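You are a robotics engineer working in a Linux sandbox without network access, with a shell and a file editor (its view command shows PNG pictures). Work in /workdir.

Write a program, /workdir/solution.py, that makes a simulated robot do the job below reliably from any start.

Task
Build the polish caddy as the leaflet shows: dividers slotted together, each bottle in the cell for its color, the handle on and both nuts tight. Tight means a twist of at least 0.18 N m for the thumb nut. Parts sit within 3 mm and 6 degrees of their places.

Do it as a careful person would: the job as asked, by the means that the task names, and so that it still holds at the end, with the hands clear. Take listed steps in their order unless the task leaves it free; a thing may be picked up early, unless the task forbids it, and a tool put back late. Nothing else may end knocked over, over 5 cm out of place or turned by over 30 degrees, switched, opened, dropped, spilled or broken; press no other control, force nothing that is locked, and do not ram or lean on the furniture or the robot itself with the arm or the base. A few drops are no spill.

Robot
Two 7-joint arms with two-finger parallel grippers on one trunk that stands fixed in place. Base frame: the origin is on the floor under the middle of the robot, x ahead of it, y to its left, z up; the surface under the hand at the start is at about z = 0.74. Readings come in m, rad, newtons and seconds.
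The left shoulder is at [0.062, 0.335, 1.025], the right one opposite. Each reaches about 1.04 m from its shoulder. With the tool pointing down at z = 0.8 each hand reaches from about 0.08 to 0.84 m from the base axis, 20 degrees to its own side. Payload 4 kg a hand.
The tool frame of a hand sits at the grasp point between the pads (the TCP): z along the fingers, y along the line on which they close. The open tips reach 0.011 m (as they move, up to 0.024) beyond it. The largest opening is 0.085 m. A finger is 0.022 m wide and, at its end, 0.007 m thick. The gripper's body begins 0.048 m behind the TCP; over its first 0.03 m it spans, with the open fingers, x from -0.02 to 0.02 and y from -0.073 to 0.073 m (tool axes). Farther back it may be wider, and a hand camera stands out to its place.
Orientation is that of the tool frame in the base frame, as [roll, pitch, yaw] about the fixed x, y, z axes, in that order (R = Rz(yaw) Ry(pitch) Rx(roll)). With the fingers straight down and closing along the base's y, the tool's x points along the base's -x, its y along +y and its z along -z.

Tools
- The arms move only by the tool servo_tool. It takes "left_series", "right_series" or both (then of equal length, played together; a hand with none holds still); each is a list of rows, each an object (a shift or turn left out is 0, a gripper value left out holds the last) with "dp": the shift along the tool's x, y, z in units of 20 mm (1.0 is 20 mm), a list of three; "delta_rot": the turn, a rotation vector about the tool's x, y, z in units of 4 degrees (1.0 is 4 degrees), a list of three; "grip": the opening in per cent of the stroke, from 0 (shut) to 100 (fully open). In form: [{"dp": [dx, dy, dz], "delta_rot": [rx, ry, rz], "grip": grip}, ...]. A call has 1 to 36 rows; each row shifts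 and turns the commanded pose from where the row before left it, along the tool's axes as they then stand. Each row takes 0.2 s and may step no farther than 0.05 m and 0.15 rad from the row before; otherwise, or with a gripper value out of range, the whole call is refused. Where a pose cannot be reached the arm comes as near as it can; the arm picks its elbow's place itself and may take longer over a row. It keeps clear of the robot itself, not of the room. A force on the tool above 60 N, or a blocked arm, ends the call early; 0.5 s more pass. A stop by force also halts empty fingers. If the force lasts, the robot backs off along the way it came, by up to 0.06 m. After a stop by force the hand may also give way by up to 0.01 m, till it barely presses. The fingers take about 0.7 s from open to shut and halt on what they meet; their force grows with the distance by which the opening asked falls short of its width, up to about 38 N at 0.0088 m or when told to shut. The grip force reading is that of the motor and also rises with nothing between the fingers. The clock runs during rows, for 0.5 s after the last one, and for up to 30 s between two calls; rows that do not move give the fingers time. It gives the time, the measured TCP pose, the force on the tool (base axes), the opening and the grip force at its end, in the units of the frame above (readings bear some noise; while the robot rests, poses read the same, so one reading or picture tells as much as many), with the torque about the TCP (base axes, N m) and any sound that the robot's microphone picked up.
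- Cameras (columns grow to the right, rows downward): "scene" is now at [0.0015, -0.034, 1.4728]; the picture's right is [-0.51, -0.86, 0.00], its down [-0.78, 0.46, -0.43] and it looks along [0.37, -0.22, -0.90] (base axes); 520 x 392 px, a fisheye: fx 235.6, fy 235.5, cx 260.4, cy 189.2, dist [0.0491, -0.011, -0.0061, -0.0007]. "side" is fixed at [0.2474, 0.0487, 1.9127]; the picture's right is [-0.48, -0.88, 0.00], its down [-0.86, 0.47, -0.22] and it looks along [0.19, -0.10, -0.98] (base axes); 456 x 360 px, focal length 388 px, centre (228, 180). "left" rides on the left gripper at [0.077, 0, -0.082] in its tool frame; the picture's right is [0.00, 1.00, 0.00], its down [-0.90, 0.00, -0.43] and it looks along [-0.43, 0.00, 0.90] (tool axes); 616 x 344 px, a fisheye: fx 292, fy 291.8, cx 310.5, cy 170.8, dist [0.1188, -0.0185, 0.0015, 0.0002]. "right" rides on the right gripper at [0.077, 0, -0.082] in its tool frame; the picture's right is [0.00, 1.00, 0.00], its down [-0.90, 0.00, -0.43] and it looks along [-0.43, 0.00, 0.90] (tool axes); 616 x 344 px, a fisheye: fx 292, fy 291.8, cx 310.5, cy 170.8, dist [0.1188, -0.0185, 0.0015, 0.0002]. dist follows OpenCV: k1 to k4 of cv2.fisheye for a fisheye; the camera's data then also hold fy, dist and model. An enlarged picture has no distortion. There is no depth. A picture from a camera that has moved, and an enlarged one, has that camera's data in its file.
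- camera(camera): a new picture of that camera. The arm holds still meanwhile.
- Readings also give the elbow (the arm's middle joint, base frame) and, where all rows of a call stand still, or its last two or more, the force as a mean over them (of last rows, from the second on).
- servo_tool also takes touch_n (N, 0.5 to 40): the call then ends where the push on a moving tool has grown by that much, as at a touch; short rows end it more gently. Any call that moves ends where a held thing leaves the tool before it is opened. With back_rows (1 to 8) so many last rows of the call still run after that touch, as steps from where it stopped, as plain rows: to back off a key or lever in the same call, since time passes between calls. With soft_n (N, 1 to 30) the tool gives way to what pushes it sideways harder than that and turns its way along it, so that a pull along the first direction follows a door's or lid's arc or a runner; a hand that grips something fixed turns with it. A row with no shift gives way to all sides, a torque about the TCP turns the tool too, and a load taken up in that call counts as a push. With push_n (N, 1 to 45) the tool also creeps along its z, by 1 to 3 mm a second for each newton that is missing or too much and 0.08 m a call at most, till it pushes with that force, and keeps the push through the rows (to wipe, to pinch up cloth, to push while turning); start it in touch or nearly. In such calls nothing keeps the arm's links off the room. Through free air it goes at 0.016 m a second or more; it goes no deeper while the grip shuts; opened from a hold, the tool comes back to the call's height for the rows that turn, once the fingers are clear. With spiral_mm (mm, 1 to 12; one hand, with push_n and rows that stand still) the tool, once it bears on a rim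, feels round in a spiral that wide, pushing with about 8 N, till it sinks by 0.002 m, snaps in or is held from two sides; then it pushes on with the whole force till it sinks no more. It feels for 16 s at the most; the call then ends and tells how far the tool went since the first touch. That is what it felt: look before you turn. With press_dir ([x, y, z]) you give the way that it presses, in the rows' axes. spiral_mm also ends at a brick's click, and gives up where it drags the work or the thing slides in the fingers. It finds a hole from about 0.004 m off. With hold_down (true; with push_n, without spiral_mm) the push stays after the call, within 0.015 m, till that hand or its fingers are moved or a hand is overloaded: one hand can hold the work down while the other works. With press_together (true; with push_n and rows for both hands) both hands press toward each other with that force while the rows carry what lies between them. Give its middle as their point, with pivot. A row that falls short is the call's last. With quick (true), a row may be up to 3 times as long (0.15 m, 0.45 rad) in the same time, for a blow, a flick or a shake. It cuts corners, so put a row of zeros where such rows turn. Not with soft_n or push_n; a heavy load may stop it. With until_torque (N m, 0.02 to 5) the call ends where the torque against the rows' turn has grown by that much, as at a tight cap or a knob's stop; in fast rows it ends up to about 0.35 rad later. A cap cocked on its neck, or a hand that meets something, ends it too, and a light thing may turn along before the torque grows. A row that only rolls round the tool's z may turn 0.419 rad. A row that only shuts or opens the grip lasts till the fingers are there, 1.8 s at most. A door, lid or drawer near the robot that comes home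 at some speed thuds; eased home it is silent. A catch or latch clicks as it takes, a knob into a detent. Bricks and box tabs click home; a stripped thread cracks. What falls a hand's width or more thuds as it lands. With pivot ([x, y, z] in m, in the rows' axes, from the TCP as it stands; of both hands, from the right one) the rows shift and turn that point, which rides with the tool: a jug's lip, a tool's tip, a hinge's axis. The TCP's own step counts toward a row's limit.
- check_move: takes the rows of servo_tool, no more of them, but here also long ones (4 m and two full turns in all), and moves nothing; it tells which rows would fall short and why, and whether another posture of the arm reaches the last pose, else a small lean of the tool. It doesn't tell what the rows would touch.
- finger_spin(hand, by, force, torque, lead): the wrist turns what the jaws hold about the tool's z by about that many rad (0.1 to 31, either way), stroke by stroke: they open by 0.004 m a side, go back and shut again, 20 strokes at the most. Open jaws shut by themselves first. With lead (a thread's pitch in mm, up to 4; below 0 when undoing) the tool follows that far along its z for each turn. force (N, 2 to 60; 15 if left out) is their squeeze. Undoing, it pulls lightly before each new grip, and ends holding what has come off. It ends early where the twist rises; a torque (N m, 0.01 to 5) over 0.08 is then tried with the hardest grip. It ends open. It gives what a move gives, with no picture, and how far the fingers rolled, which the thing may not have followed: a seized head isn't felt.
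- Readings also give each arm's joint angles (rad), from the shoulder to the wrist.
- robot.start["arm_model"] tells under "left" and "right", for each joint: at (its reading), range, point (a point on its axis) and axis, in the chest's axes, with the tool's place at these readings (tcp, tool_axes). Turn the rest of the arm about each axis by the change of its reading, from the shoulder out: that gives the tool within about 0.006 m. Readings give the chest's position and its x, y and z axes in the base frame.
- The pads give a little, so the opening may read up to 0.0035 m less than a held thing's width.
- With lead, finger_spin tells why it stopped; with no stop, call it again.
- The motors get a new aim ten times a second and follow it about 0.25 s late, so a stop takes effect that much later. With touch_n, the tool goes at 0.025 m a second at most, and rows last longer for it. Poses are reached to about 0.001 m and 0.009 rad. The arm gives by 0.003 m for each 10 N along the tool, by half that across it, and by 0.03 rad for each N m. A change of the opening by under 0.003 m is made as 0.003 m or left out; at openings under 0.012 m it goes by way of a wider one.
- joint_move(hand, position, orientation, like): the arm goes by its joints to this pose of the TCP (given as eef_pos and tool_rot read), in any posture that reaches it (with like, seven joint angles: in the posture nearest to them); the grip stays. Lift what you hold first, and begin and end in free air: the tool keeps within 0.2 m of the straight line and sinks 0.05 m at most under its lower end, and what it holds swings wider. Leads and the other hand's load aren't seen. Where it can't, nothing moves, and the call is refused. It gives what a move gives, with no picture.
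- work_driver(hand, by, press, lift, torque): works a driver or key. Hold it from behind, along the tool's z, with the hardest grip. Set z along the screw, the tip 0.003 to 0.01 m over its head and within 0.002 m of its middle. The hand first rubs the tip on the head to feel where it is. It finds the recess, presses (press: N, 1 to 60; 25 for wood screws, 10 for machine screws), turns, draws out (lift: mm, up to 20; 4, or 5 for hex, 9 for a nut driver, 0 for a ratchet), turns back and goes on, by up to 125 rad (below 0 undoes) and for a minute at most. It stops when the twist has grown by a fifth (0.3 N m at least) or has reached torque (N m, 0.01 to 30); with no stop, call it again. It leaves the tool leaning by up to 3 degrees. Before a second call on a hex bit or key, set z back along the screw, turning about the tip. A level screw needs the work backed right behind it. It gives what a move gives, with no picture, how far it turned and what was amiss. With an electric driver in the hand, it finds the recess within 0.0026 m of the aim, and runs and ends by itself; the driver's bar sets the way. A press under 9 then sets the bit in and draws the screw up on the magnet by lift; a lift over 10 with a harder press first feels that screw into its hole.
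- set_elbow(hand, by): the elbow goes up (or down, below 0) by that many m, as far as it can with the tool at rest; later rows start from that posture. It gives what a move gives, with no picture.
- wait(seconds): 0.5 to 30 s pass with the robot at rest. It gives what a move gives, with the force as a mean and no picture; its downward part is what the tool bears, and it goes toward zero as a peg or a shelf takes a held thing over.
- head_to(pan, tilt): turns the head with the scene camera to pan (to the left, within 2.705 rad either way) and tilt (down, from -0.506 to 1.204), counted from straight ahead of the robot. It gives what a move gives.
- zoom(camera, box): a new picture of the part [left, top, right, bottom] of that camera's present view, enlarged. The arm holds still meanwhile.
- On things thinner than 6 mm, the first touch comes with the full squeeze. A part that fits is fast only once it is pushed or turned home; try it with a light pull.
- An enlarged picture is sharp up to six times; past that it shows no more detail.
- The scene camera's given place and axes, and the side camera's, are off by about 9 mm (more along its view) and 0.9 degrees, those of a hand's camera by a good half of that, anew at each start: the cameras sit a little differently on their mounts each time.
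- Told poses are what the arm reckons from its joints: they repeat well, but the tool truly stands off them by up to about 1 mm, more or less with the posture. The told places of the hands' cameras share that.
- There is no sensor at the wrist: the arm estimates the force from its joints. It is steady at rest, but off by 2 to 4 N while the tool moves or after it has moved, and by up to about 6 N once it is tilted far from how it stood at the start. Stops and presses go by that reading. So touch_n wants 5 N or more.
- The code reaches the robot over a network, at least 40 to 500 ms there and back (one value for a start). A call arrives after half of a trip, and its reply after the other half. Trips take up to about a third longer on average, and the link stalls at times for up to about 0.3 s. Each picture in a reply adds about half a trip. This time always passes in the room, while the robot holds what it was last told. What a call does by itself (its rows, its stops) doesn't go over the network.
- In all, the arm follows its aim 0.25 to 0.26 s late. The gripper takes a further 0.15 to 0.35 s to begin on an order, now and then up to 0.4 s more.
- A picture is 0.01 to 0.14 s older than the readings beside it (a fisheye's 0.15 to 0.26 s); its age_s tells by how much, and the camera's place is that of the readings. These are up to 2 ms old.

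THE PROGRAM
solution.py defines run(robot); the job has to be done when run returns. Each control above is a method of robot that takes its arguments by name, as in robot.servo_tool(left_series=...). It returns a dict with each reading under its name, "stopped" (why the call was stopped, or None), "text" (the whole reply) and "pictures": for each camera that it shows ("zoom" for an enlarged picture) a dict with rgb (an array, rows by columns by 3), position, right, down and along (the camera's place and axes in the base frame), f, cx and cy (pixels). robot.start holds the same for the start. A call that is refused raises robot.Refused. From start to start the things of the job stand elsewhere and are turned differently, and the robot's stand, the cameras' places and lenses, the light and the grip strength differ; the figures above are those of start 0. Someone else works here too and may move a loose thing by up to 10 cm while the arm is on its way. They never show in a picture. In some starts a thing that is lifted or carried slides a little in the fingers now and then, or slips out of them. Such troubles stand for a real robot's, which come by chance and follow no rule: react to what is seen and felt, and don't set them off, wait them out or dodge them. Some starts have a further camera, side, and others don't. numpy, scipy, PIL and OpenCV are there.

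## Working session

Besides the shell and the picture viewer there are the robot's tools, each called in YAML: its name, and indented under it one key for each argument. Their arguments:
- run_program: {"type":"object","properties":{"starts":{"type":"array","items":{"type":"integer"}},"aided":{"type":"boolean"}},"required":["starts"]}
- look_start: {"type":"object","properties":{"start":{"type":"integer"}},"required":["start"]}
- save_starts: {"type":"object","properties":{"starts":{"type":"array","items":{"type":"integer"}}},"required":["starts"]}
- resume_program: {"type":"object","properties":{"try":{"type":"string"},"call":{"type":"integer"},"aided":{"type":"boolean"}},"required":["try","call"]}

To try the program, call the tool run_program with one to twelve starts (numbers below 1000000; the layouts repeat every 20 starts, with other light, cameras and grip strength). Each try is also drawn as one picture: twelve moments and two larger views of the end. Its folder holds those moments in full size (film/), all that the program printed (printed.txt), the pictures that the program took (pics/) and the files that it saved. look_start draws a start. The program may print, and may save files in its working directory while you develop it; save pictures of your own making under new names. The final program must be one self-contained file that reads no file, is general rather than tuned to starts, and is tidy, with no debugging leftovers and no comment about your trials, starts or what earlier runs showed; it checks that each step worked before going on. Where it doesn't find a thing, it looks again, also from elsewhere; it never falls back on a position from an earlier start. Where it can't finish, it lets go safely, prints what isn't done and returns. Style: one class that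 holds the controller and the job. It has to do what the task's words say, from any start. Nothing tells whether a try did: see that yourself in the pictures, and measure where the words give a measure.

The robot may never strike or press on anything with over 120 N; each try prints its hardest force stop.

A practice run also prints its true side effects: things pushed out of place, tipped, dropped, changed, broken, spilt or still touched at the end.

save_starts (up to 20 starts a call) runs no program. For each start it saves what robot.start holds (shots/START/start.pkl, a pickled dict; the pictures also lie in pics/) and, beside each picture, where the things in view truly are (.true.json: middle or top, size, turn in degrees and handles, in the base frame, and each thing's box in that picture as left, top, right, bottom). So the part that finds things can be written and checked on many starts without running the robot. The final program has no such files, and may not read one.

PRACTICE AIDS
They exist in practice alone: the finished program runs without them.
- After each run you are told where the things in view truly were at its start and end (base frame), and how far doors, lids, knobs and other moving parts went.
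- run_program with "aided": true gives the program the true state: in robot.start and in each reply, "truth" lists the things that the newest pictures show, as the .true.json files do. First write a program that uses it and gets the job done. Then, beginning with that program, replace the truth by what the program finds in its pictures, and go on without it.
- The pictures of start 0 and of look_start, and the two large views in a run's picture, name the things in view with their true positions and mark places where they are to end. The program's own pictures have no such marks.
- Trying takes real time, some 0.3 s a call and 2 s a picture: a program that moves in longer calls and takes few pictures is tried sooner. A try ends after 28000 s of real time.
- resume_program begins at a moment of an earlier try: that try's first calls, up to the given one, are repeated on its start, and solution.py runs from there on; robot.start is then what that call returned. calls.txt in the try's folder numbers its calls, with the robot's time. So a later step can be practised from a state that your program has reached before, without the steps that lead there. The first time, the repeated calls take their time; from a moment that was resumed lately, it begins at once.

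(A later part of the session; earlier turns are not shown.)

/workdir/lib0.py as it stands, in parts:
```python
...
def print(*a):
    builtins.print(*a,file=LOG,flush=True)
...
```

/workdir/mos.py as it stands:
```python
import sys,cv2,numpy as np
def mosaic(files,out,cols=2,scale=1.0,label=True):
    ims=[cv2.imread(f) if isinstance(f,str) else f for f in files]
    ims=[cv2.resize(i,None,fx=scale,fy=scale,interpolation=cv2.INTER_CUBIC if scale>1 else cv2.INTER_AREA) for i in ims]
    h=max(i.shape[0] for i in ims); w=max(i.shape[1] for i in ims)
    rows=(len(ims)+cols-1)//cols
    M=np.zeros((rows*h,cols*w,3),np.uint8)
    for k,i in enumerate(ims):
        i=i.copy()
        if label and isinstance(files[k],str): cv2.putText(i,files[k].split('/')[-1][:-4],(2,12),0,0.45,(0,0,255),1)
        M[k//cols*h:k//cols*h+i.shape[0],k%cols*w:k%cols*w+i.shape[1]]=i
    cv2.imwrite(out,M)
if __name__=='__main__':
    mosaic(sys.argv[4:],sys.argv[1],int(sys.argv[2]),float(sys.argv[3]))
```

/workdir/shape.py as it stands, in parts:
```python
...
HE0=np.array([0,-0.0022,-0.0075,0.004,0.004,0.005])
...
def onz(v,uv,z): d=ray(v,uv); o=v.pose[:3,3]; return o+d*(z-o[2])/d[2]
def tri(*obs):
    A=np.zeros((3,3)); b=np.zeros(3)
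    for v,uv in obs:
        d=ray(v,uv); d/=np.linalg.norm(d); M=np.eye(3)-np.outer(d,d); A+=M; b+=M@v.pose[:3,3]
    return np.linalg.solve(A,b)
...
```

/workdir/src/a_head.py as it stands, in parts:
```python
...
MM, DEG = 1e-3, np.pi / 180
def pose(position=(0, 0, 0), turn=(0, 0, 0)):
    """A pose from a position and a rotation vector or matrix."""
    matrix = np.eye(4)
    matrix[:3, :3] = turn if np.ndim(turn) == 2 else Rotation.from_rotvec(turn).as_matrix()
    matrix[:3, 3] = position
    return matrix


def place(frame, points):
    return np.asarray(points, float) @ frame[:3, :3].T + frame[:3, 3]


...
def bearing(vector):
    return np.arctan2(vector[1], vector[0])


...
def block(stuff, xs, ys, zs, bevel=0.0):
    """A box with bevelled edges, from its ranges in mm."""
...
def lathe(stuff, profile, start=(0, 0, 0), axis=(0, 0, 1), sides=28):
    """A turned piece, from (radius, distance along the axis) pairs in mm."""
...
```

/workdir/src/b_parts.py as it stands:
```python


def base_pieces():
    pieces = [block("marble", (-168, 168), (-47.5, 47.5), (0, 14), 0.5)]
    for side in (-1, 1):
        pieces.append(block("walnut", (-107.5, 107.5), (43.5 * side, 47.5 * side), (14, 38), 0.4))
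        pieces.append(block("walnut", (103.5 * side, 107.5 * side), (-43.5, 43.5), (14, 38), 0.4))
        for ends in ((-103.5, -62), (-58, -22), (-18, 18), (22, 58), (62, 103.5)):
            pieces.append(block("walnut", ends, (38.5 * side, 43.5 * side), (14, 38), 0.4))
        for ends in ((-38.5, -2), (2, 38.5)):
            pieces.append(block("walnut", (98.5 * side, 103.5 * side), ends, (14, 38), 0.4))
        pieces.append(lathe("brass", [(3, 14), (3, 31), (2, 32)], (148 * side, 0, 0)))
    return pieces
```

View /workdir/v/a.png

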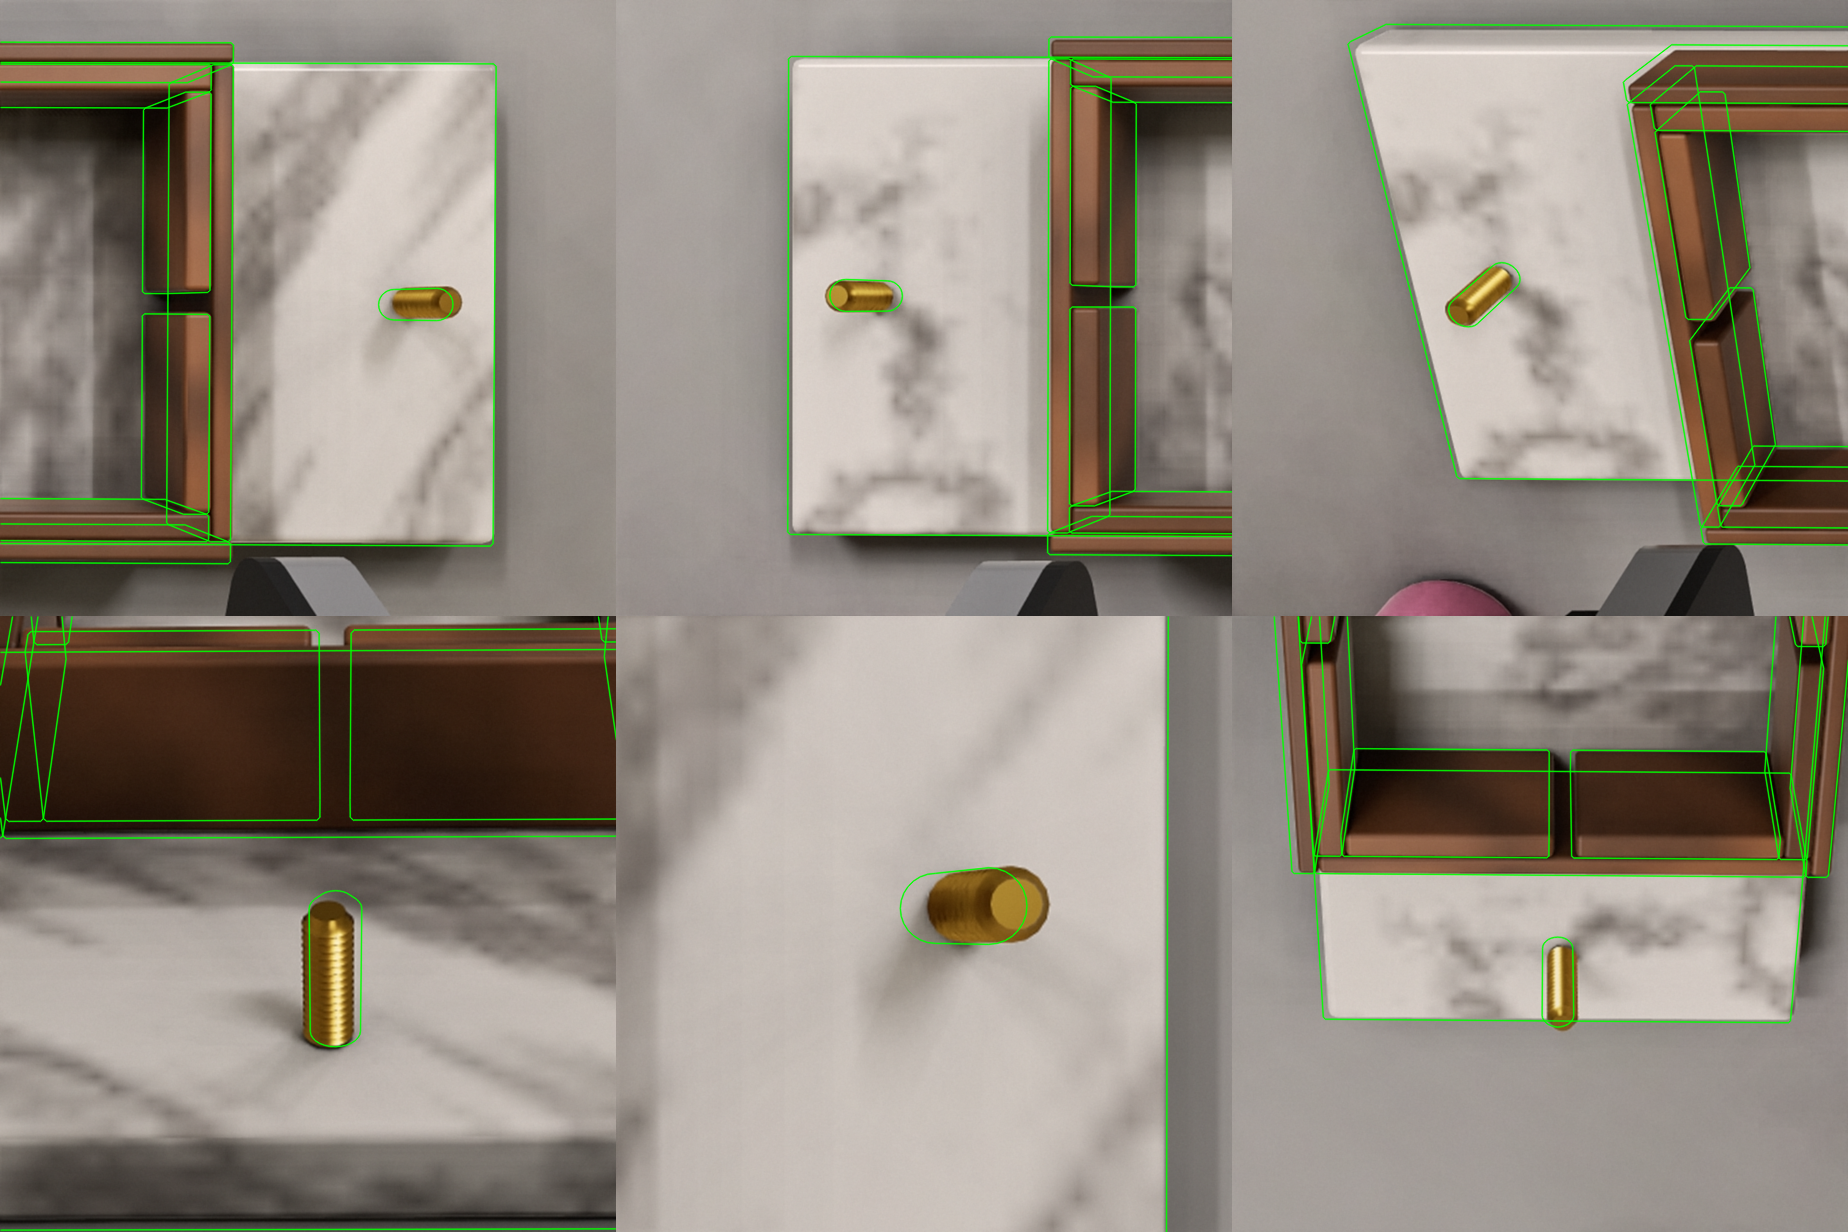

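View /workdir/v/b.png

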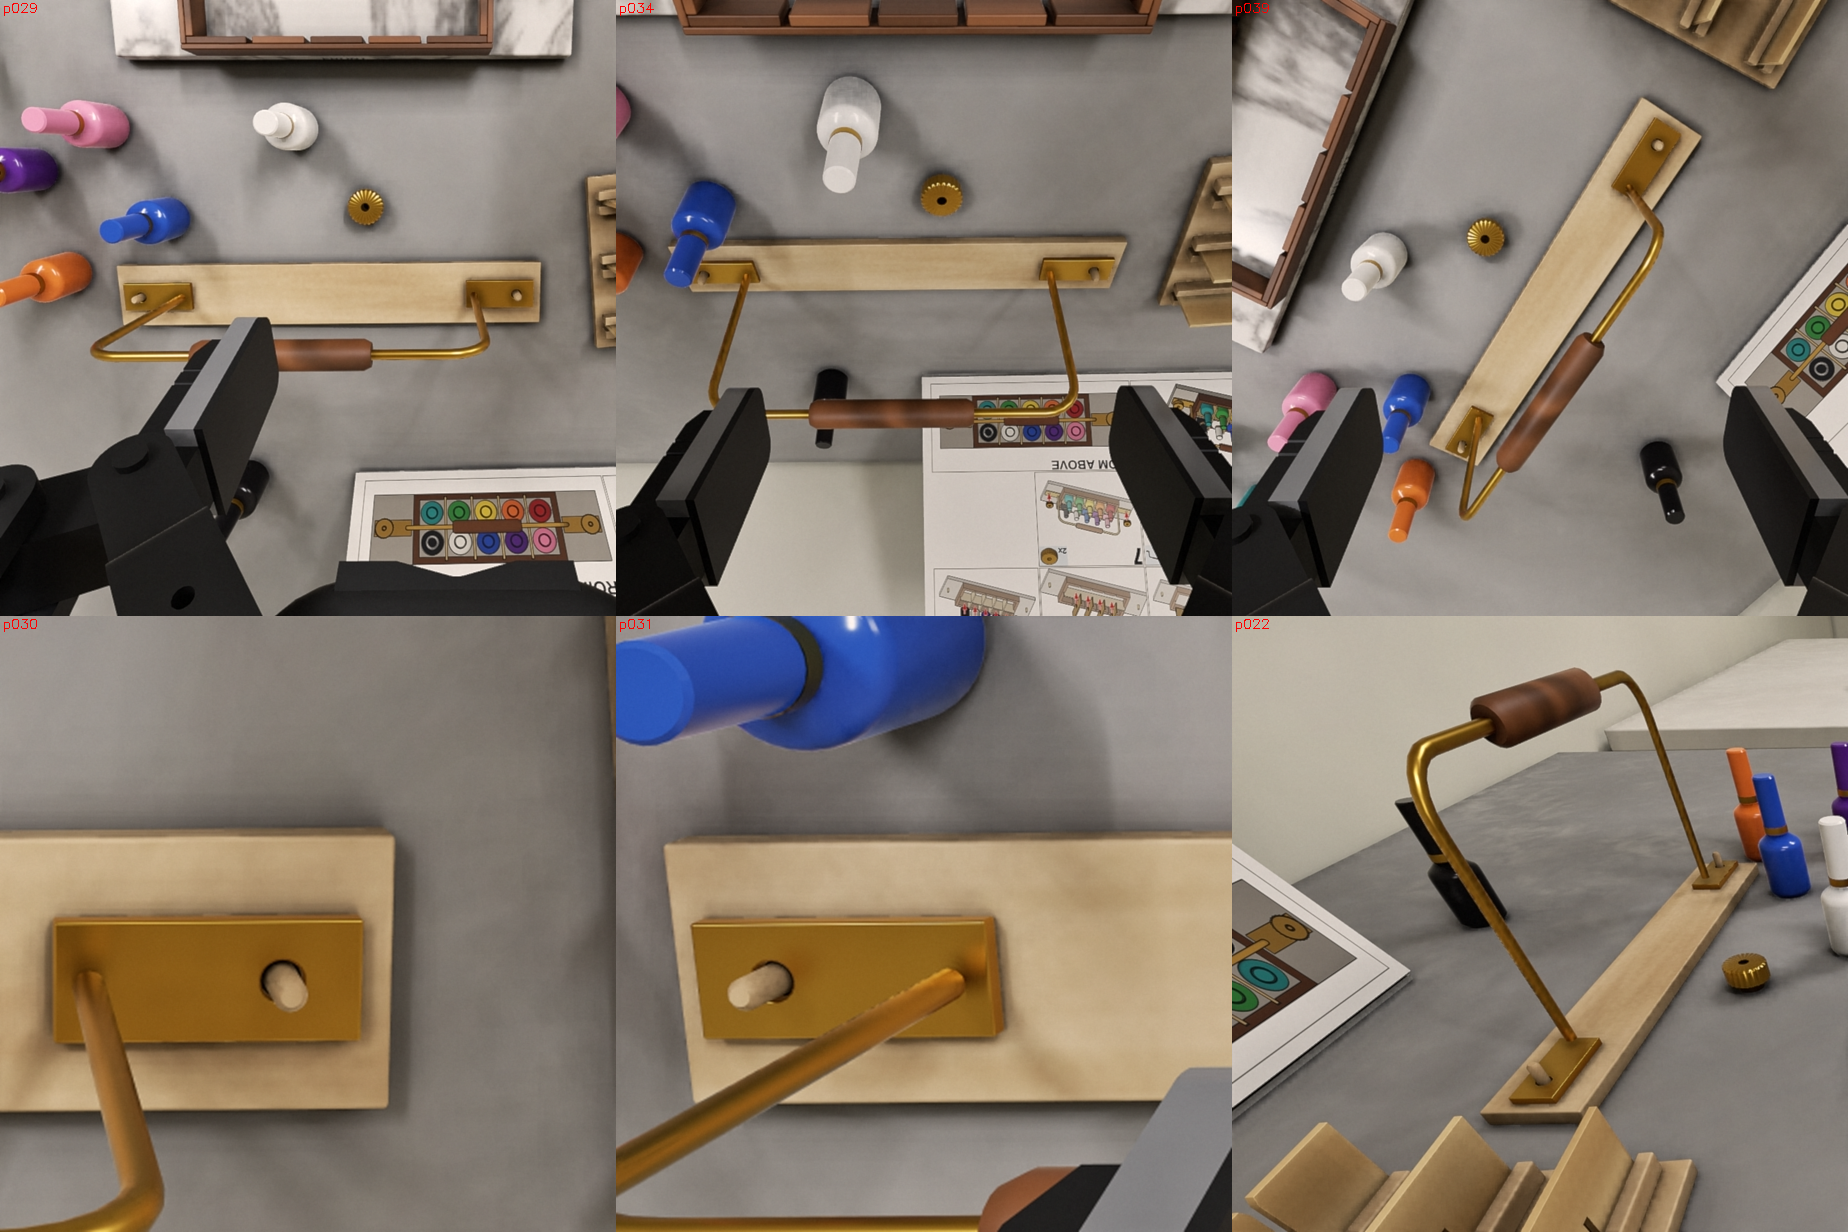

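```bash
cd /workdir && cat > src/d_fit.py <<'E'

    # ---- Fitting models to pictures ----

    @staticmethod
    def pixels(view, points):
        """Picture positions and depths of base-frame points."""
        local = (np.asarray(points) - view.pose[:3, 3]) @ view.pose[:3, :3]
        return view.centre + view.f * local[..., :2] / np.maximum(local[..., 2:], 1e-3), local[..., 2]

    @staticmethod
    def sample(image, uv):
        uv = np.asarray(uv, np.float32)
        return cv2.remap(image, uv[..., 0], uv[..., 1], cv2.INTER_LINEAR, borderMode=cv2.BORDER_REPLICATE)

    @staticmethod
    def tint(rgb):
        """Two hue measures and a damped brightness; their steps depend little on light and shadow."""
        return np.log(np.maximum(rgb, 0) + 12) @ TINT

    def solids(self, view, things):
        """The pieces of these things that reach into the picture."""
        found, size = [], view.rgb.shape[1::-1]
        for thing in things:
            for part in thing.pieces:
                uv, depth = self.pixels(view, place(thing.pose, part.points))
                low, high = uv.min(0), uv.max(0)
                if depth.max() > 0.01 and (high > 0).all() and (low < size).all():
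                    found.append(Record(thing=thing, part=part, uv=uv, depth=depth, low=low, high=high))
        return found

    @staticmethod
    def nearest(view, uv, solids):
        """For each picture point the index of the solid seen there, or -1."""
        rays = np.c_[(uv - view.centre) / view.f, np.ones(len(uv))]
        depth, index = np.full(len(uv), np.inf), np.full(len(uv), -1)
        for k, solid in enumerate(solids):
            close = np.flatnonzero(((uv >= solid.low) & (uv <= solid.high)).all(1))
            if len(close):
                planes = solid.part.planes @ np.linalg.inv(solid.thing.pose) @ view.pose
                slope = rays[close] @ planes[:, :3].T
                cut = -planes[:, 3] / np.where(np.abs(slope) < 1e-9, 1e-9, slope)
                enter = np.where(slope < 0, cut, 0).max(1)
                hit = (enter < np.where(slope < 0, np.inf, cut).min(1)) & (enter < depth[close])
                depth[close[hit]], index[close[hit]] = enter[hit], k
        return index

    def outline(self, view, things, scenery):
        """Visible points on the outlines of the things, with normals and the step in tint to expect."""
        solids = self.solids(view, things + scenery + view.arms)
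        size, rows = np.array(view.rgb.shape[1::-1]), []
        for k, solid in enumerate(solids):
            owner = [i for i, thing in enumerate(things) if thing is solid.thing]
            if not owner or solid.depth.min() < 0.01:
                continue
            ring = cv2.convexHull(solid.uv.astype(np.float32), returnPoints=False)[:, 0]
            a, b = ring, np.roll(ring, -1)
            sides = solid.uv[b] - solid.uv[a]
            lengths = np.linalg.norm(sides, axis=1) + 1e-9
            marks = np.r_[0, np.cumsum(lengths)]
            at = np.arange(1, marks[-1], min(4.0, marks[-1] / 24))
            side = np.searchsorted(marks, at, "right") - 1
            share = ((at - marks[side]) / lengths[side])[:, None]
            uv = solid.uv[a[side]] + share * sides[side]
            near, far = (1 - share) / solid.depth[a[side], None], share / solid.depth[b[side], None]
            points = (near * solid.part.points[a[side]] + far * solid.part.points[b[side]]) / (near + far)
            normals = sides[side] @ [[0, -1], [1, 0]] / lengths[side, None]
            row = np.c_[points, uv, normals, np.tile([owner[0], k], (len(at), 1))]
            rows.append(row[((uv > 4) & (uv < size - 5)).all(1)])
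        rows = np.vstack(rows + [np.zeros((0, 9))])
        uv, normals, own = rows[:, 3:5], rows[:, 5:7], rows[:, 8].astype(int)
        inner, outer, beyond = self.nearest(view, np.vstack([uv + d * normals for d in (-1, 1.5, 4)]), solids).reshape(3, -1)
        stuffs = np.array([solid.part.stuff for solid in solids] + ["table"])
        tints = self.tint(np.array([COLOURS[stuff] for stuff in stuffs], float))
        step = tints[outer] - tints[own]
        keep = (inner == own) & (stuffs[outer] == stuffs[beyond]) & (stuffs[outer] != "robot")
        keep &= np.linalg.norm(step, axis=1) > 0.06
        return Record(points=rows[keep, :3], uv=uv[keep], normals=normals[keep], step=step[keep],
                      owner=rows[keep, 7].astype(int), view=view)

    def profiles(self, edge, things, reach):
        """How well the picture shows the expected step at each offset along the outline's normals."""
        view = edge.view
        depth = np.median(self.pixels(view, self.spots(edge, things))[1])
        stride = max(0.5, reach * view.f / depth / 20)
        count = int(max(reach * view.f / depth, 2.5) / stride)
        width = max(view.blur, 0.8 * stride) / stride
        margin = int(3 * width) + 1
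        offsets = np.arange(-count - margin, count + margin + 1) * stride
        image = cv2.GaussianBlur(view.rgb.astype(np.float32), (0, 0), max(0.6, 0.5 * stride))
        colours = self.sample(image, edge.uv[:, None] + edge.normals[:, None] * offsets[:, None])
        wanted = edge.step / (edge.step ** 2).sum(1, keepdims=True)
        level = np.einsum("nsc,nc->ns", self.tint(colours), wanted)
        response = gaussian_filter1d(level, width, axis=1, order=1) * width * np.sqrt(2 * np.pi)
        return offsets[margin:-margin], response[:, margin:-margin]

    @staticmethod
    def spots(edge, things):
        poses = np.array([thing.pose for thing in things])[edge.owner]
        return np.einsum("nij,nj->ni", poses[:, :3, :3], edge.points) + poses[:, :3, 3]

    def slopes(self, edge, things):
        """Outline points in the base frame, their pixels, and how a shift moves those along the normals."""
        view, spots = edge.view, self.spots(edge, things)
        uv, depth = self.pixels(view, spots)
        lean = -(edge.normals * (uv - view.centre)).sum(1)
        return spots, uv, np.c_[edge.normals * view.f, lean] / depth[:, None] @ view.pose[:3, :3].T

    @staticmethod
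    def leverage(frame, spots, slopes):
        """Pixel motion for each of the six small motions of a frame."""
        return np.hstack([slopes @ frame[:3, :3], np.cross(spots - frame[:3, 3], slopes) @ frame[:3, :3]])

    def match(self, edge, things, reach):
        """Sets, for each outline point, the picture edge that it belongs to and that edge's strength."""
        offsets, response = self.profiles(edge, things, reach)
        peak = (response[:, 1:-1] >= response[:, :-2]) & (response[:, 1:-1] > response[:, 2:])
        merit = peak * np.minimum(response[:, 1:-1], 0.8) * (1 - 0.5 * (offsets[1:-1] / offsets[-1]) ** 2)
        best, rows = merit.argmax(1) + 1, np.arange(len(merit))
        before, top, after = (response[rows, best + k] for k in (-1, 0, 1))
        shift = np.clip(0.5 * (before - after) / np.minimum(before - 2 * top + after, -1e-9), -1, 1)
        edge.target = edge.uv + edge.normals * (offsets[best] + shift * (offsets[1] - offsets[0]))[:, None]
        edge.strength = np.clip(merit[rows, best - 1] / 0.3 - 0.3, 0, 1)

    def fit(self, views, things, scenery, reaches, mounts=()):
        """Moves things and views (and camera mounts) within their play until the outlines lie on the pictures' edges.

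        Leaves in each thing the number of its outline points in view and the share of them that are matched.
        """
        items = things + views + list(mounts)
        starts = [item.pose.copy() for item in items]
        stiffness = np.concatenate([1 / np.maximum(item.play, 1e-7) ** 2 for item in items])
        own = np.zeros((len(items), 6))
        for reach in reaches:
            edges = [edge for edge in (self.outline(view, things, scenery) for view in views) if len(edge.uv)]
            for edge in edges:
                self.match(edge, things, reach)
            for loosen in (1.0, 0.6, 0.35, 0.35):
                matrix, pull = np.diag(stiffness), -stiffness * own.ravel()
                for edge in edges:
                    spots, uv, slopes = self.slopes(edge, things)
                    scale = np.linalg.norm(slopes, axis=1)
                    edge.miss = ((edge.target - uv) * edge.normals).sum(1)
                    edge.noise = np.hypot(0.5 * edge.view.blur, 0.1 * MM * scale)
                    spread = np.hypot(edge.noise, 0.4 * loosen * reach * scale)
                    weight = edge.strength / (3 * spread) ** 2 / (1 + (edge.miss / spread) ** 2) ** 2
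                    jacobian = np.zeros((len(uv), len(items), 6))
                    for k, item in enumerate(items):
                        if k < len(things):
                            jacobian[:, k] = self.leverage(item.pose, spots, slopes) * (edge.owner == k)[:, None]
                        elif item is edge.view or item is edge.view.mount:
                            jacobian[:, k] = -self.leverage(edge.view.pose, spots, slopes)
                    jacobian = jacobian.reshape(len(uv), -1)
                    matrix += jacobian.T @ (jacobian * weight[:, None])
                    pull += jacobian.T @ (edge.miss * weight)
                own += np.linalg.solve(matrix, pull).reshape(-1, 6)
                for item, start, motion in zip(items, starts, own):
                    shared = sum(own[k] for k, other in enumerate(items) if other is getattr(item, "mount", None))
                    item.pose = start @ pose(*np.split(motion + shared, 2))
        for k, thing in enumerate(things):
            good = [(edge.strength * (np.abs(edge.miss) < 3 * edge.noise))[edge.owner == k] for edge in edges]
            good = np.concatenate(good + [[]])
            thing.seen, thing.match = len(good), good.mean() if len(good) else 0.0
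        return edges
E
cat >> shape.py <<'E'
TINT=np.array([[1,-0.5,0.08],[0,1,0.08],[-1,-0.5,0.08]])
COLOURS=dict(table=(140,140,140),marble=(200,200,200),walnut=(110,70,50),birch=(175,145,105),brass=(150,105,25),robot=(30,30,30),
 blue=(30,70,190),white=(220,220,220),pink=(220,110,160))
exec(open('src/b_parts.py').read())
exec('class V:'+open('src/d_fit.py').read())
E_=V()
def fingers(w):
    g=w*500; tip=-32.5+np.sqrt(57**2-(g-5.5)**2); out=[]
    for s in (-1,1):
        out.append(block('robot',(-12.5,12.5),(s*(g-1),s*(g+9)),(tip-40,tip+1.5)))
        out.append(block('robot',(-9,9),(s*g,s*(g+17)),(tip-40,tip-5)))
        out.append(block('robot',(-20,20),(s*(g-3),s*76),(-60,tip-33)))
    out.append(block('robot',(-38,38),(-45,45),(-120,-60)))
    return out
_view=view
def view(run,i,he=HE0,play=(1,2)):
    v=_view(run,i,he); v.centre=v.c; v.blur=max(1.0,v.f/1750); v.mount=None; v.play=np.repeat([play[0]*MM,play[1]*1e-3],3)
    v.arms=[Record(pose=v.tcp,pieces=fingers(v.width))]
    return v
def thing(pieces,T,play): return Record(pieces=pieces,pose=T,play=np.array(play)*[MM,MM,MM,DEG,DEG,DEG])
def show(edge,things,scale=1):
    v=edge.view; im=cv2.resize(v.rgb[:,:,::-1].copy(),None,fx=scale,fy=scale,interpolation=cv2.INTER_CUBIC)
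    uv=E_.slopes(edge,things)[1]
    for p,m,s,n in zip(uv,edge.miss,edge.strength,edge.noise):
        cv2.circle(im,tuple(np.round(((p+.5)*scale-.5)*16).astype(int)),16,(0,255,0) if abs(m)<3*n and s>0.5 else (0,0,255),-1,cv2.LINE_AA,4)
    return im
def shapefit(views,make,params,free,things,scenery=(),reaches=(2,1,0.6,0.6),mounts=()):
    """make(params) sets the pieces of things; joint GN on shape + poses by alternation with Schur-free full solve"""
    for reach in reaches:
        make(params); edges=E_.fit(views,things,list(scenery),[reach*MM],mounts)
        # linear weights of each sample on piece points
        base=[np.vstack([p.points for p in t.pieces]) for t in things]
        rows=[];rhs=[];items=things+views
        D=[]
        for k in free:
            q=dict(params); q[k]+=0.05; make(q); D.append([np.vstack([p.points for p in t.pieces])-b for t,b in zip(things,base)])
        make(params)
        for e in edges:
            spots,uv,sl=E_.slopes(e,things); J=np.zeros((len(uv),len(free)+6*len(items)))
            for o,t in enumerate(things):
                m=np.flatnonzero(e.owner==o)
                if not len(m): continue
                # find segment
                segs=[];off=0
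                for p in t.pieces:
                    u=E_.pixels(e.view,place(t.pose,p.points))[0]; r=cv2.convexHull(u.astype(np.float32),returnPoints=False)[:,0]+off; off+=len(p.points)
                    segs.append(np.c_[r,np.roll(r,-1)])
                segs=np.vstack(segs); A=base[o][segs[:,0]]; B=base[o][segs[:,1]]-A
                tt=np.clip(((e.points[m,None]-A)*B).sum(2)/(B*B).sum(1).clip(1e-14),0,1)
                j=np.linalg.norm(A+tt[...,None]*B-e.points[m,None],axis=2).argmin(1); tt=tt[np.arange(len(m)),j][:,None]
                for c,d in enumerate(D):
                    J[m,c]=(((d[o][segs[j,0]]*(1-tt)+d[o][segs[j,1]]*tt)@t.pose[:3,:3].T)*sl[m]).sum(1)/0.05
                J[m,len(free)+6*o:len(free)+6*o+6]=E_.leverage(t.pose,spots[m],sl[m])
            o=len(things)+[i for i,v in enumerate(views) if v is e.view][0]
            J[:,len(free)+6*o:len(free)+6*o+6]=-E_.leverage(e.view.pose,spots,sl)
            sp=np.hypot(e.noise,0.3*reach*MM*np.linalg.norm(sl,axis=1)); w=np.sqrt(e.strength/(3*sp)**2/(1+(e.miss/sp)**2)**2)
            rows.append(J*w[:,None]); rhs.append(e.miss*w)
        J=np.vstack(rows); r=np.concatenate(rhs)
        H=J.T@J+np.diag(np.r_[np.full(len(free),0.2),np.concatenate([1/np.maximum(i.play,1e-7)**2 for i in items])])
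        d=np.linalg.solve(H,J.T@r); sd=np.sqrt(np.diag(np.linalg.inv(H)))
        for c,k in enumerate(free): params[k]+=d[c]
        for o,it in enumerate(items): it.pose=it.pose@pose(*np.split(d[len(free)+6*o:len(free)+6*o+6],2))
    make(params); edges=E_.fit(views,things,list(scenery),[reach*MM],mounts)
    print(' '.join(f'{k}={params[k]:.2f}±{sd[c]:.2f}' for c,k in enumerate(free)))
    print('match',[round(t.match,2) for t in things],'rms px',[round(float(np.median(np.abs(e.miss))),2) for e in edges])
    return edges
E
cat > t6.py <<'E'
from shape import *
import time
vs=[view('005_start0',i) for i in (1,2,3,4,6,7,8,9,11,12,13,14,16,17,18,19,21,22,23,24,25,26,27)]+[view('010_start0',i) for i in (13,14,18)]
C=thing(None,pose((0.3647,-0.0805,0.74),(0,0,89.6*DEG)),(5,5,0,0,0,2))
P=dict(L=168,W=47.5,zp=14,ol=107.5,ow=47.5,il=98.5,iw=38.5,zr=38,g=2,p=20,sx=149.5,sr=3,sh=32,sc=1)
def make(p):
    p=Record(**p)
    pieces = [block("marble", (-p.L,p.L), (-p.W,p.W), (0, p.zp), 0.5)]
    for side in (-1, 1):
        pieces.append(block("walnut", (-p.ol,p.ol), (43.5 * side, p.ow * side), (p.zp, p.zr), 0.4))
        pieces.append(block("walnut", (103.5 * side, p.ol * side), (-43.5, 43.5), (p.zp, p.zr), 0.4))
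        for ends in ((-103.5, -3*p.p-p.g), (-3*p.p+p.g, -p.p-p.g), (-p.p+p.g, p.p-p.g), (p.p+p.g, 3*p.p-p.g), (3*p.p+p.g, 103.5)):
            pieces.append(block("walnut", ends, (p.iw * side, 43.5 * side), (p.zp, p.zr), 0.4))
        for ends in ((-38.5, -p.g), (p.g, 38.5)):
            pieces.append(block("walnut", (p.il * side, 103.5 * side), ends, (p.zp, p.zr), 0.4))
        pieces.append(lathe("brass", [(p.sr, p.zp), (p.sr, p.sh-p.sc), (p.sr-p.sc, p.sh)], (p.sx * side, 0, 0)))
    C.pieces=pieces
make(P); t=time.time(); E_.fit(vs,[C],[],[2*MM,1*MM]); print(time.time()-t,C.pose[:3,3]*1e3,C.match)
edges=shapefit(vs,make,P,'L W zp ol ow il iw zr g sx sr sh'.split(),[C],reaches=(1.5,1,.6,.6))
print(C.pose[:3,3]*1e3,np.degrees(bearing(C.pose[:,0])))
mosaic([show(edges[i],[C]) for i in (0,6,7,12,23,25)],'v/a.png',3)
E
python3 t6.py
```

```text
0.6636841297149658 [365.1  -80.66 740.  ] 0.7244291495469656
L=167.73±0.15 W=47.47±0.05 zp=14.38±0.15 ol=107.41±0.11 ow=47.33±0.04 il=98.68±0.10 iw=38.88±0.05 zr=38.00±0.15 g=2.25±0.06 sx=150.26±0.15 sr=2.83±0.03 sh=30.84±0.23
match [np.float64(0.82)] rms px [0.34, 0.11, 0.08, 0.22, 0.41, 0.14, 0.2, 0.09, 0.38, 0.26, 0.13, 0.14, 0.22, 0.18, 0.13, 0.18, 0.3, 0.13, 0.11, 0.14, 0.1, 0.07, 0.13, 0.21, 0.4, 0.26]
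[365.18 -80.74 740.  ] 89.70510404618526
```

View /workdir/v/a.png

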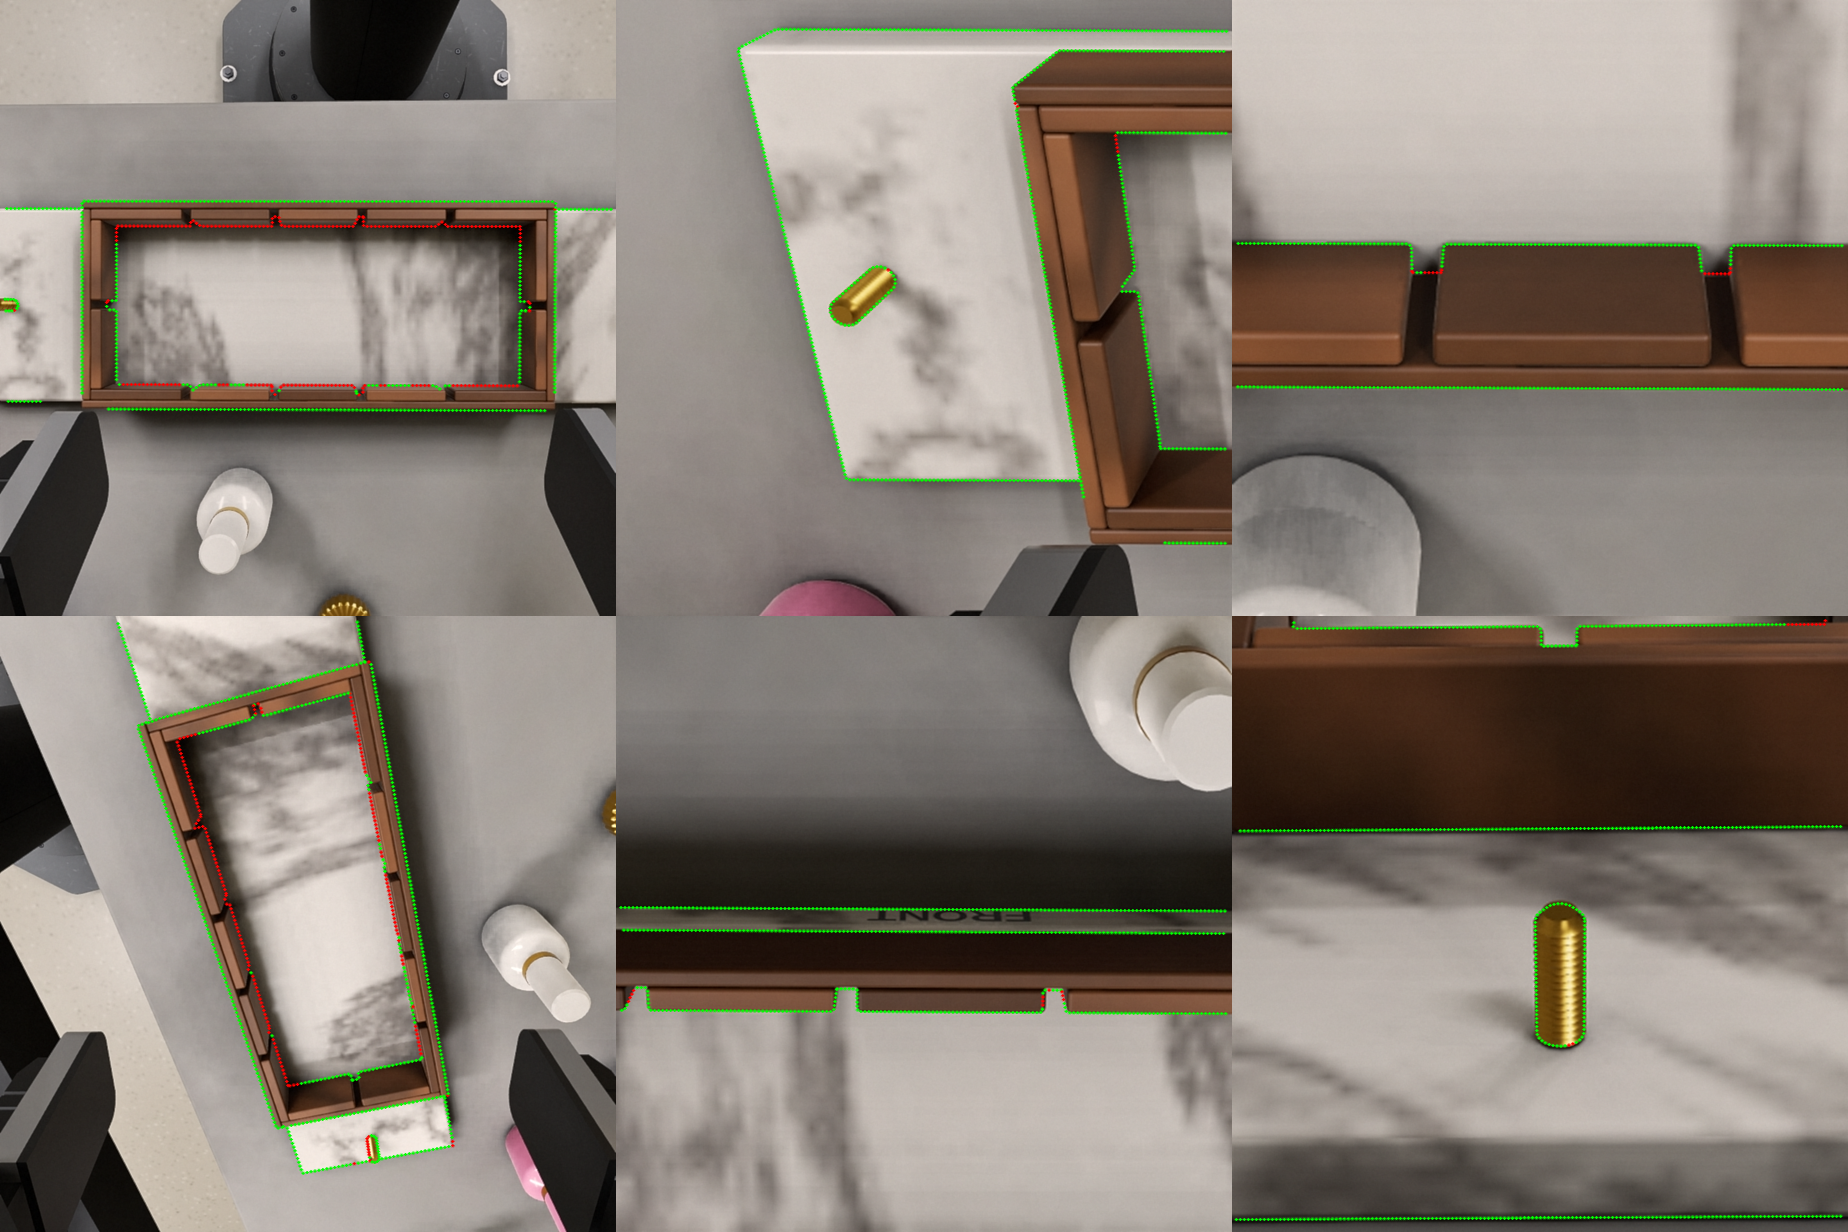

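```bash
cd /workdir && cat > t7.py <<'E'
from shape import *
v=view('005_start0',1)
for x,ys in ((300,range(196,234)),(320,range(378,414))):
    for y in ys:
        c=v.rgb[y,x-3:x+4].mean(0); print(y,c.round(0),E_.tint(c).round(2))
    print()
E
python3 t7.py
```

```text
196 [134. 128. 126.] [ 0.05 -0.01  1.19]
197 [133. 127. 125.] [ 0.05 -0.01  1.19]
198 [133. 128. 126.] [ 0.05 -0.02  1.19]
199 [137. 129. 127.] [ 0.07 -0.02  1.19]
200 [142. 127. 120.] [ 0.15 -0.03  1.19]
201 [115.  90.  78.] [ 0.35 -0.04  1.12]
202 [116.  83.  65.] [ 0.51 -0.05  1.1 ]
203 [119.  83.  64.] [ 0.55 -0.04  1.1 ]
204 [118.  82.  62.] [ 0.56 -0.04  1.1 ]
205 [118.  82.  62.] [ 0.56 -0.04  1.1 ]
206 [115.  80.  61.] [ 0.56 -0.04  1.09]
207 [92. 59. 40.] [ 0.69 -0.03  1.03]
208 [60. 27.  8.] [1.3  0.05 0.87]
209 [98. 60. 40.] [ 0.75 -0.04  1.03]
210 [142.  99.  76.] [ 0.56 -0.04  1.14]
211 [144.  98.  73.] [ 0.61 -0.05  1.14]
212 [141.  94.  68.] [ 0.65 -0.05  1.13]
213 [143.  95.  69.] [ 0.65 -0.05  1.13]
214 [145.  96.  69.] [ 0.66 -0.04  1.13]
215 [144.  96.  69.] [ 0.65 -0.04  1.13]
216 [146.  98.  71.] [ 0.65 -0.04  1.13]
217 [147.  99.  73.] [ 0.62 -0.05  1.14]
218 [125.  81.  56.] [ 0.7  -0.04  1.09]
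219 [88. 52. 32.] [ 0.82 -0.03  1.  ]
220 [93. 65. 50.] [ 0.53 -0.04  1.05]
221 [96. 76. 62.] [ 0.38 -0.02  1.08]
222 [86. 69. 57.] [ 0.35 -0.02  1.06]
223 [74. 59. 49.] [ 0.34 -0.02  1.03]
224 [63. 50. 41.] [ 0.34 -0.02  0.99]
225 [59. 48. 39.] [ 0.32 -0.    0.98]
226 [56. 48. 40.] [0.28 0.01 0.98]
227 [49. 43. 34.] [0.29 0.04 0.96]
228 [49. 44. 35.] [0.27 0.04 0.96]
229 [54. 48. 39.] [0.27 0.04 0.98]
230 [57. 51. 42.] [0.26 0.04 0.99]
231 [61. 54. 44.] [0.26 0.03 1.  ]
232 [63. 56. 47.] [0.24 0.03 1.01]
233 [64. 57. 47.] [0.25 0.03 1.01]

378 [178. 170. 165.] [ 0.07 -0.    1.25]
379 [178. 171. 165.] [ 0.07 -0.01  1.25]
380 [176. 168. 163.] [ 0.07 -0.01  1.25]
381 [173. 166. 161.] [ 0.07 -0.    1.24]
382 [176. 168. 162.] [ 0.08 -0.    1.25]
383 [174. 164. 157.] [ 0.1  -0.01  1.24]
384 [141. 127. 118.] [ 0.16 -0.01  1.19]
385 [127. 110.  99.] [ 0.22 -0.02  1.16]
386 [132. 113. 101.] [ 0.24 -0.02  1.16]
387 [134. 114. 102.] [ 0.24 -0.02  1.16]
388 [138. 117. 104.] [ 0.26 -0.02  1.17]
389 [118.  93.  78.] [ 0.36 -0.04  1.12]
390 [98. 67. 51.] [ 0.56 -0.04  1.06]
391 [114.  81.  63.] [ 0.52 -0.05  1.09]
392 [101.  67.  49.] [ 0.62 -0.05  1.06]
393 [97. 63. 44.] [ 0.67 -0.04  1.04]
394 [98. 64. 44.] [ 0.67 -0.04  1.04]
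395 [98. 64. 46.] [ 0.65 -0.04  1.05]
396 [97. 63. 44.] [ 0.66 -0.04  1.04]
397 [96. 63. 45.] [ 0.65 -0.04  1.04]
398 [97. 65. 46.] [ 0.64 -0.03  1.05]
399 [77. 46. 27.] [ 0.83 -0.02  0.98]
400 [70. 37. 18.] [ 1.   -0.01  0.94]
401 [107.  72.  51.] [ 0.63 -0.04  1.07]
402 [125.  88.  67.] [ 0.55 -0.04  1.11]
403 [111.  73.  53.] [ 0.64 -0.04  1.07]
404 [108.  71.  49.] [ 0.67 -0.03  1.06]
405 [107.  71.  49.] [ 0.67 -0.03  1.06]
406 [105.  70.  49.] [ 0.65 -0.03  1.06]
407 [91. 60. 42.] [ 0.65 -0.03  1.03]
408 [61. 39. 25.] [ 0.68 -0.02  0.95]
409 [43. 30. 21.] [ 0.51 -0.01  0.9 ]
410 [35. 28. 22.] [0.33 0.01 0.88]
411 [34. 30. 23.] [0.26 0.04 0.89]
412 [35. 30. 24.] [0.25 0.03 0.89]
413 [35. 31. 25.] [0.25 0.03 0.9 ]
```

```bash
cd /workdir && python3 - <<'E'
s=open('src/d_fit.py').read()
s=s.replace('''"""For each picture point the index of the solid seen there, or -1."""
        rays = np.c_[(uv - view.centre) / view.f, np.ones(len(uv))]
        depth, index = np.full(len(uv), np.inf), np.full(len(uv), -1)''','''"""For each picture point the index of the solid seen there (-1 for the table) and its depth."""
        rays = np.c_[(uv - view.centre) / view.f, np.ones(len(uv))]
        depth = (TABLE - 2 * MM - view.pose[2, 3]) / np.minimum(rays @ view.pose[2, :3], -1e-3)
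        index = np.full(len(uv), -1)''')
s=s.replace("        return index\n","        return index, depth\n")
s=s.replace('''row = np.c_[points, uv, normals, np.tile([owner[0], k], (len(at), 1))]''','''row = np.c_[points, uv, normals, np.tile([owner[0], k], (len(at), 1)), 1 / (near + far)]''')
s=s.replace("np.zeros((0, 9))","np.zeros((0, 10))")
s=s.replace('''        inner, outer, beyond = self.nearest(view, np.vstack([uv + d * normals for d in (-1, 1.5, 4)]), solids).reshape(3, -1)
''','''        index, depth = self.nearest(view, np.vstack([uv + d * normals for d in (-1, 1.5, 4)]), solids)
        inner, outer, beyond = index.reshape(3, -1)
        trust = np.where(depth.reshape(3, -1)[1] - rows[:, 9] < 3 * MM, 0.2, 1.0)  # edges in contact lie in shadow
''')
s=s.replace("owner=rows[keep, 7].astype(int), view=view)","owner=rows[keep, 7].astype(int), trust=trust[keep], view=view)")
s=s.replace("weight = edge.strength / (3","weight = edge.trust * edge.strength / (3")
s=s.replace('''            good = [(edge.strength * (np.abs(edge.miss) < 3 * edge.noise))[edge.owner == k] for edge in edges]
            good = np.concatenate(good + [[]])
            thing.seen, thing.match = len(good), good.mean() if len(good) else 0.0''','''            trust = [edge.trust * (edge.owner == k) for edge in edges]
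            good = [edge.strength * (np.abs(edge.miss) < 3 * edge.noise) for edge in edges]
            thing.seen = sum(t.sum() for t in trust)
            thing.match = sum(t @ g for t, g in zip(trust, good)) / max(thing.seen, 1)''')
open('src/d_fit.py','w').write(s)
s=open('shape.py').read()
s=s.replace("TINT=np","TABLE=0.74\nTINT=np").replace("w=np.sqrt(e.strength/","w=np.sqrt(e.trust*e.strength/")
open('shape.py','w').write(s)
E
python3 t6.py; python3 - <<'E'
import os; os.chdir('/workdir')
from shape import *
a,b,c=[view('005_start0',i) for i in (29,34,39)]
f=lambda p:print((p*1e3).round(1))
f(tri((a,(372,354)),(b,(359,413)),(c,(361,340)))); f(tri((b,(194,414)),(c,(275,465))))
f(tri((a,(476,294)),(b,(437,270)),(c,(398,187)))); f(tri((a,(517,296)),(b,(479,275)),(c,(427,145))))
for uv in ((118,266),(541,262),(540,322),(122,325)): f(onz(a,uv,0.746))
for uv in ((467,281),(533,279),(533,307),(467,309),(125,285),(191,283)): f(onz(a,uv,0.75))
f(tri((a,(365,207)),(b,(325,201)),(c,(253,239))))
f(tri((a,(267,122)),(b,(223,178)),(c,(122,288))))
E
```

```text
0.6232240200042725 [365.04 -80.5  740.  ] 0.8455809224666525
L=167.81±0.19 W=47.50±0.06 zp=14.03±0.24 ol=107.43±0.13 ow=47.38±0.06 il=98.63±0.12 iw=38.85±0.07 zr=37.68±0.22 g=2.22±0.07 sx=150.16±0.18 sr=2.83±0.04 sh=30.75±0.26
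match [np.float64(0.91)] rms px [0.32, 0.14, 0.11, 0.38, 0.68, 0.17, 0.17, 0.3, 0.37, 0.21, 0.17, 0.18, 0.21, 0.39, 0.15, 0.17, 0.29, 0.1, 0.17, 0.2, 0.11, 0.09, 0.17, 0.28, 0.52, 0.18]
[365.28 -80.78 740.  ] 89.69913618261644
[594.  -49.3 874.3]
[ 596.7 -150.8  873. ]
[594.6  17.8 752.4]
[595.1  50.1 756.6]
[ 571.2 -269.8  746. ]
[569.8  70.3 746. ]
[620.   70.9 746. ]
[ 620.9 -272.1  746. ]
[584.1  10.9 750. ]
[582.8  63.5 750. ]
[606.   64.1 750. ]
[607.4  11.  750. ]
[ 586.  -263.3  750. ]
[ 584.6 -210.1  750. ]
[524.1 -68.1 756.6]
[ 463.5 -120.   815.8]
```

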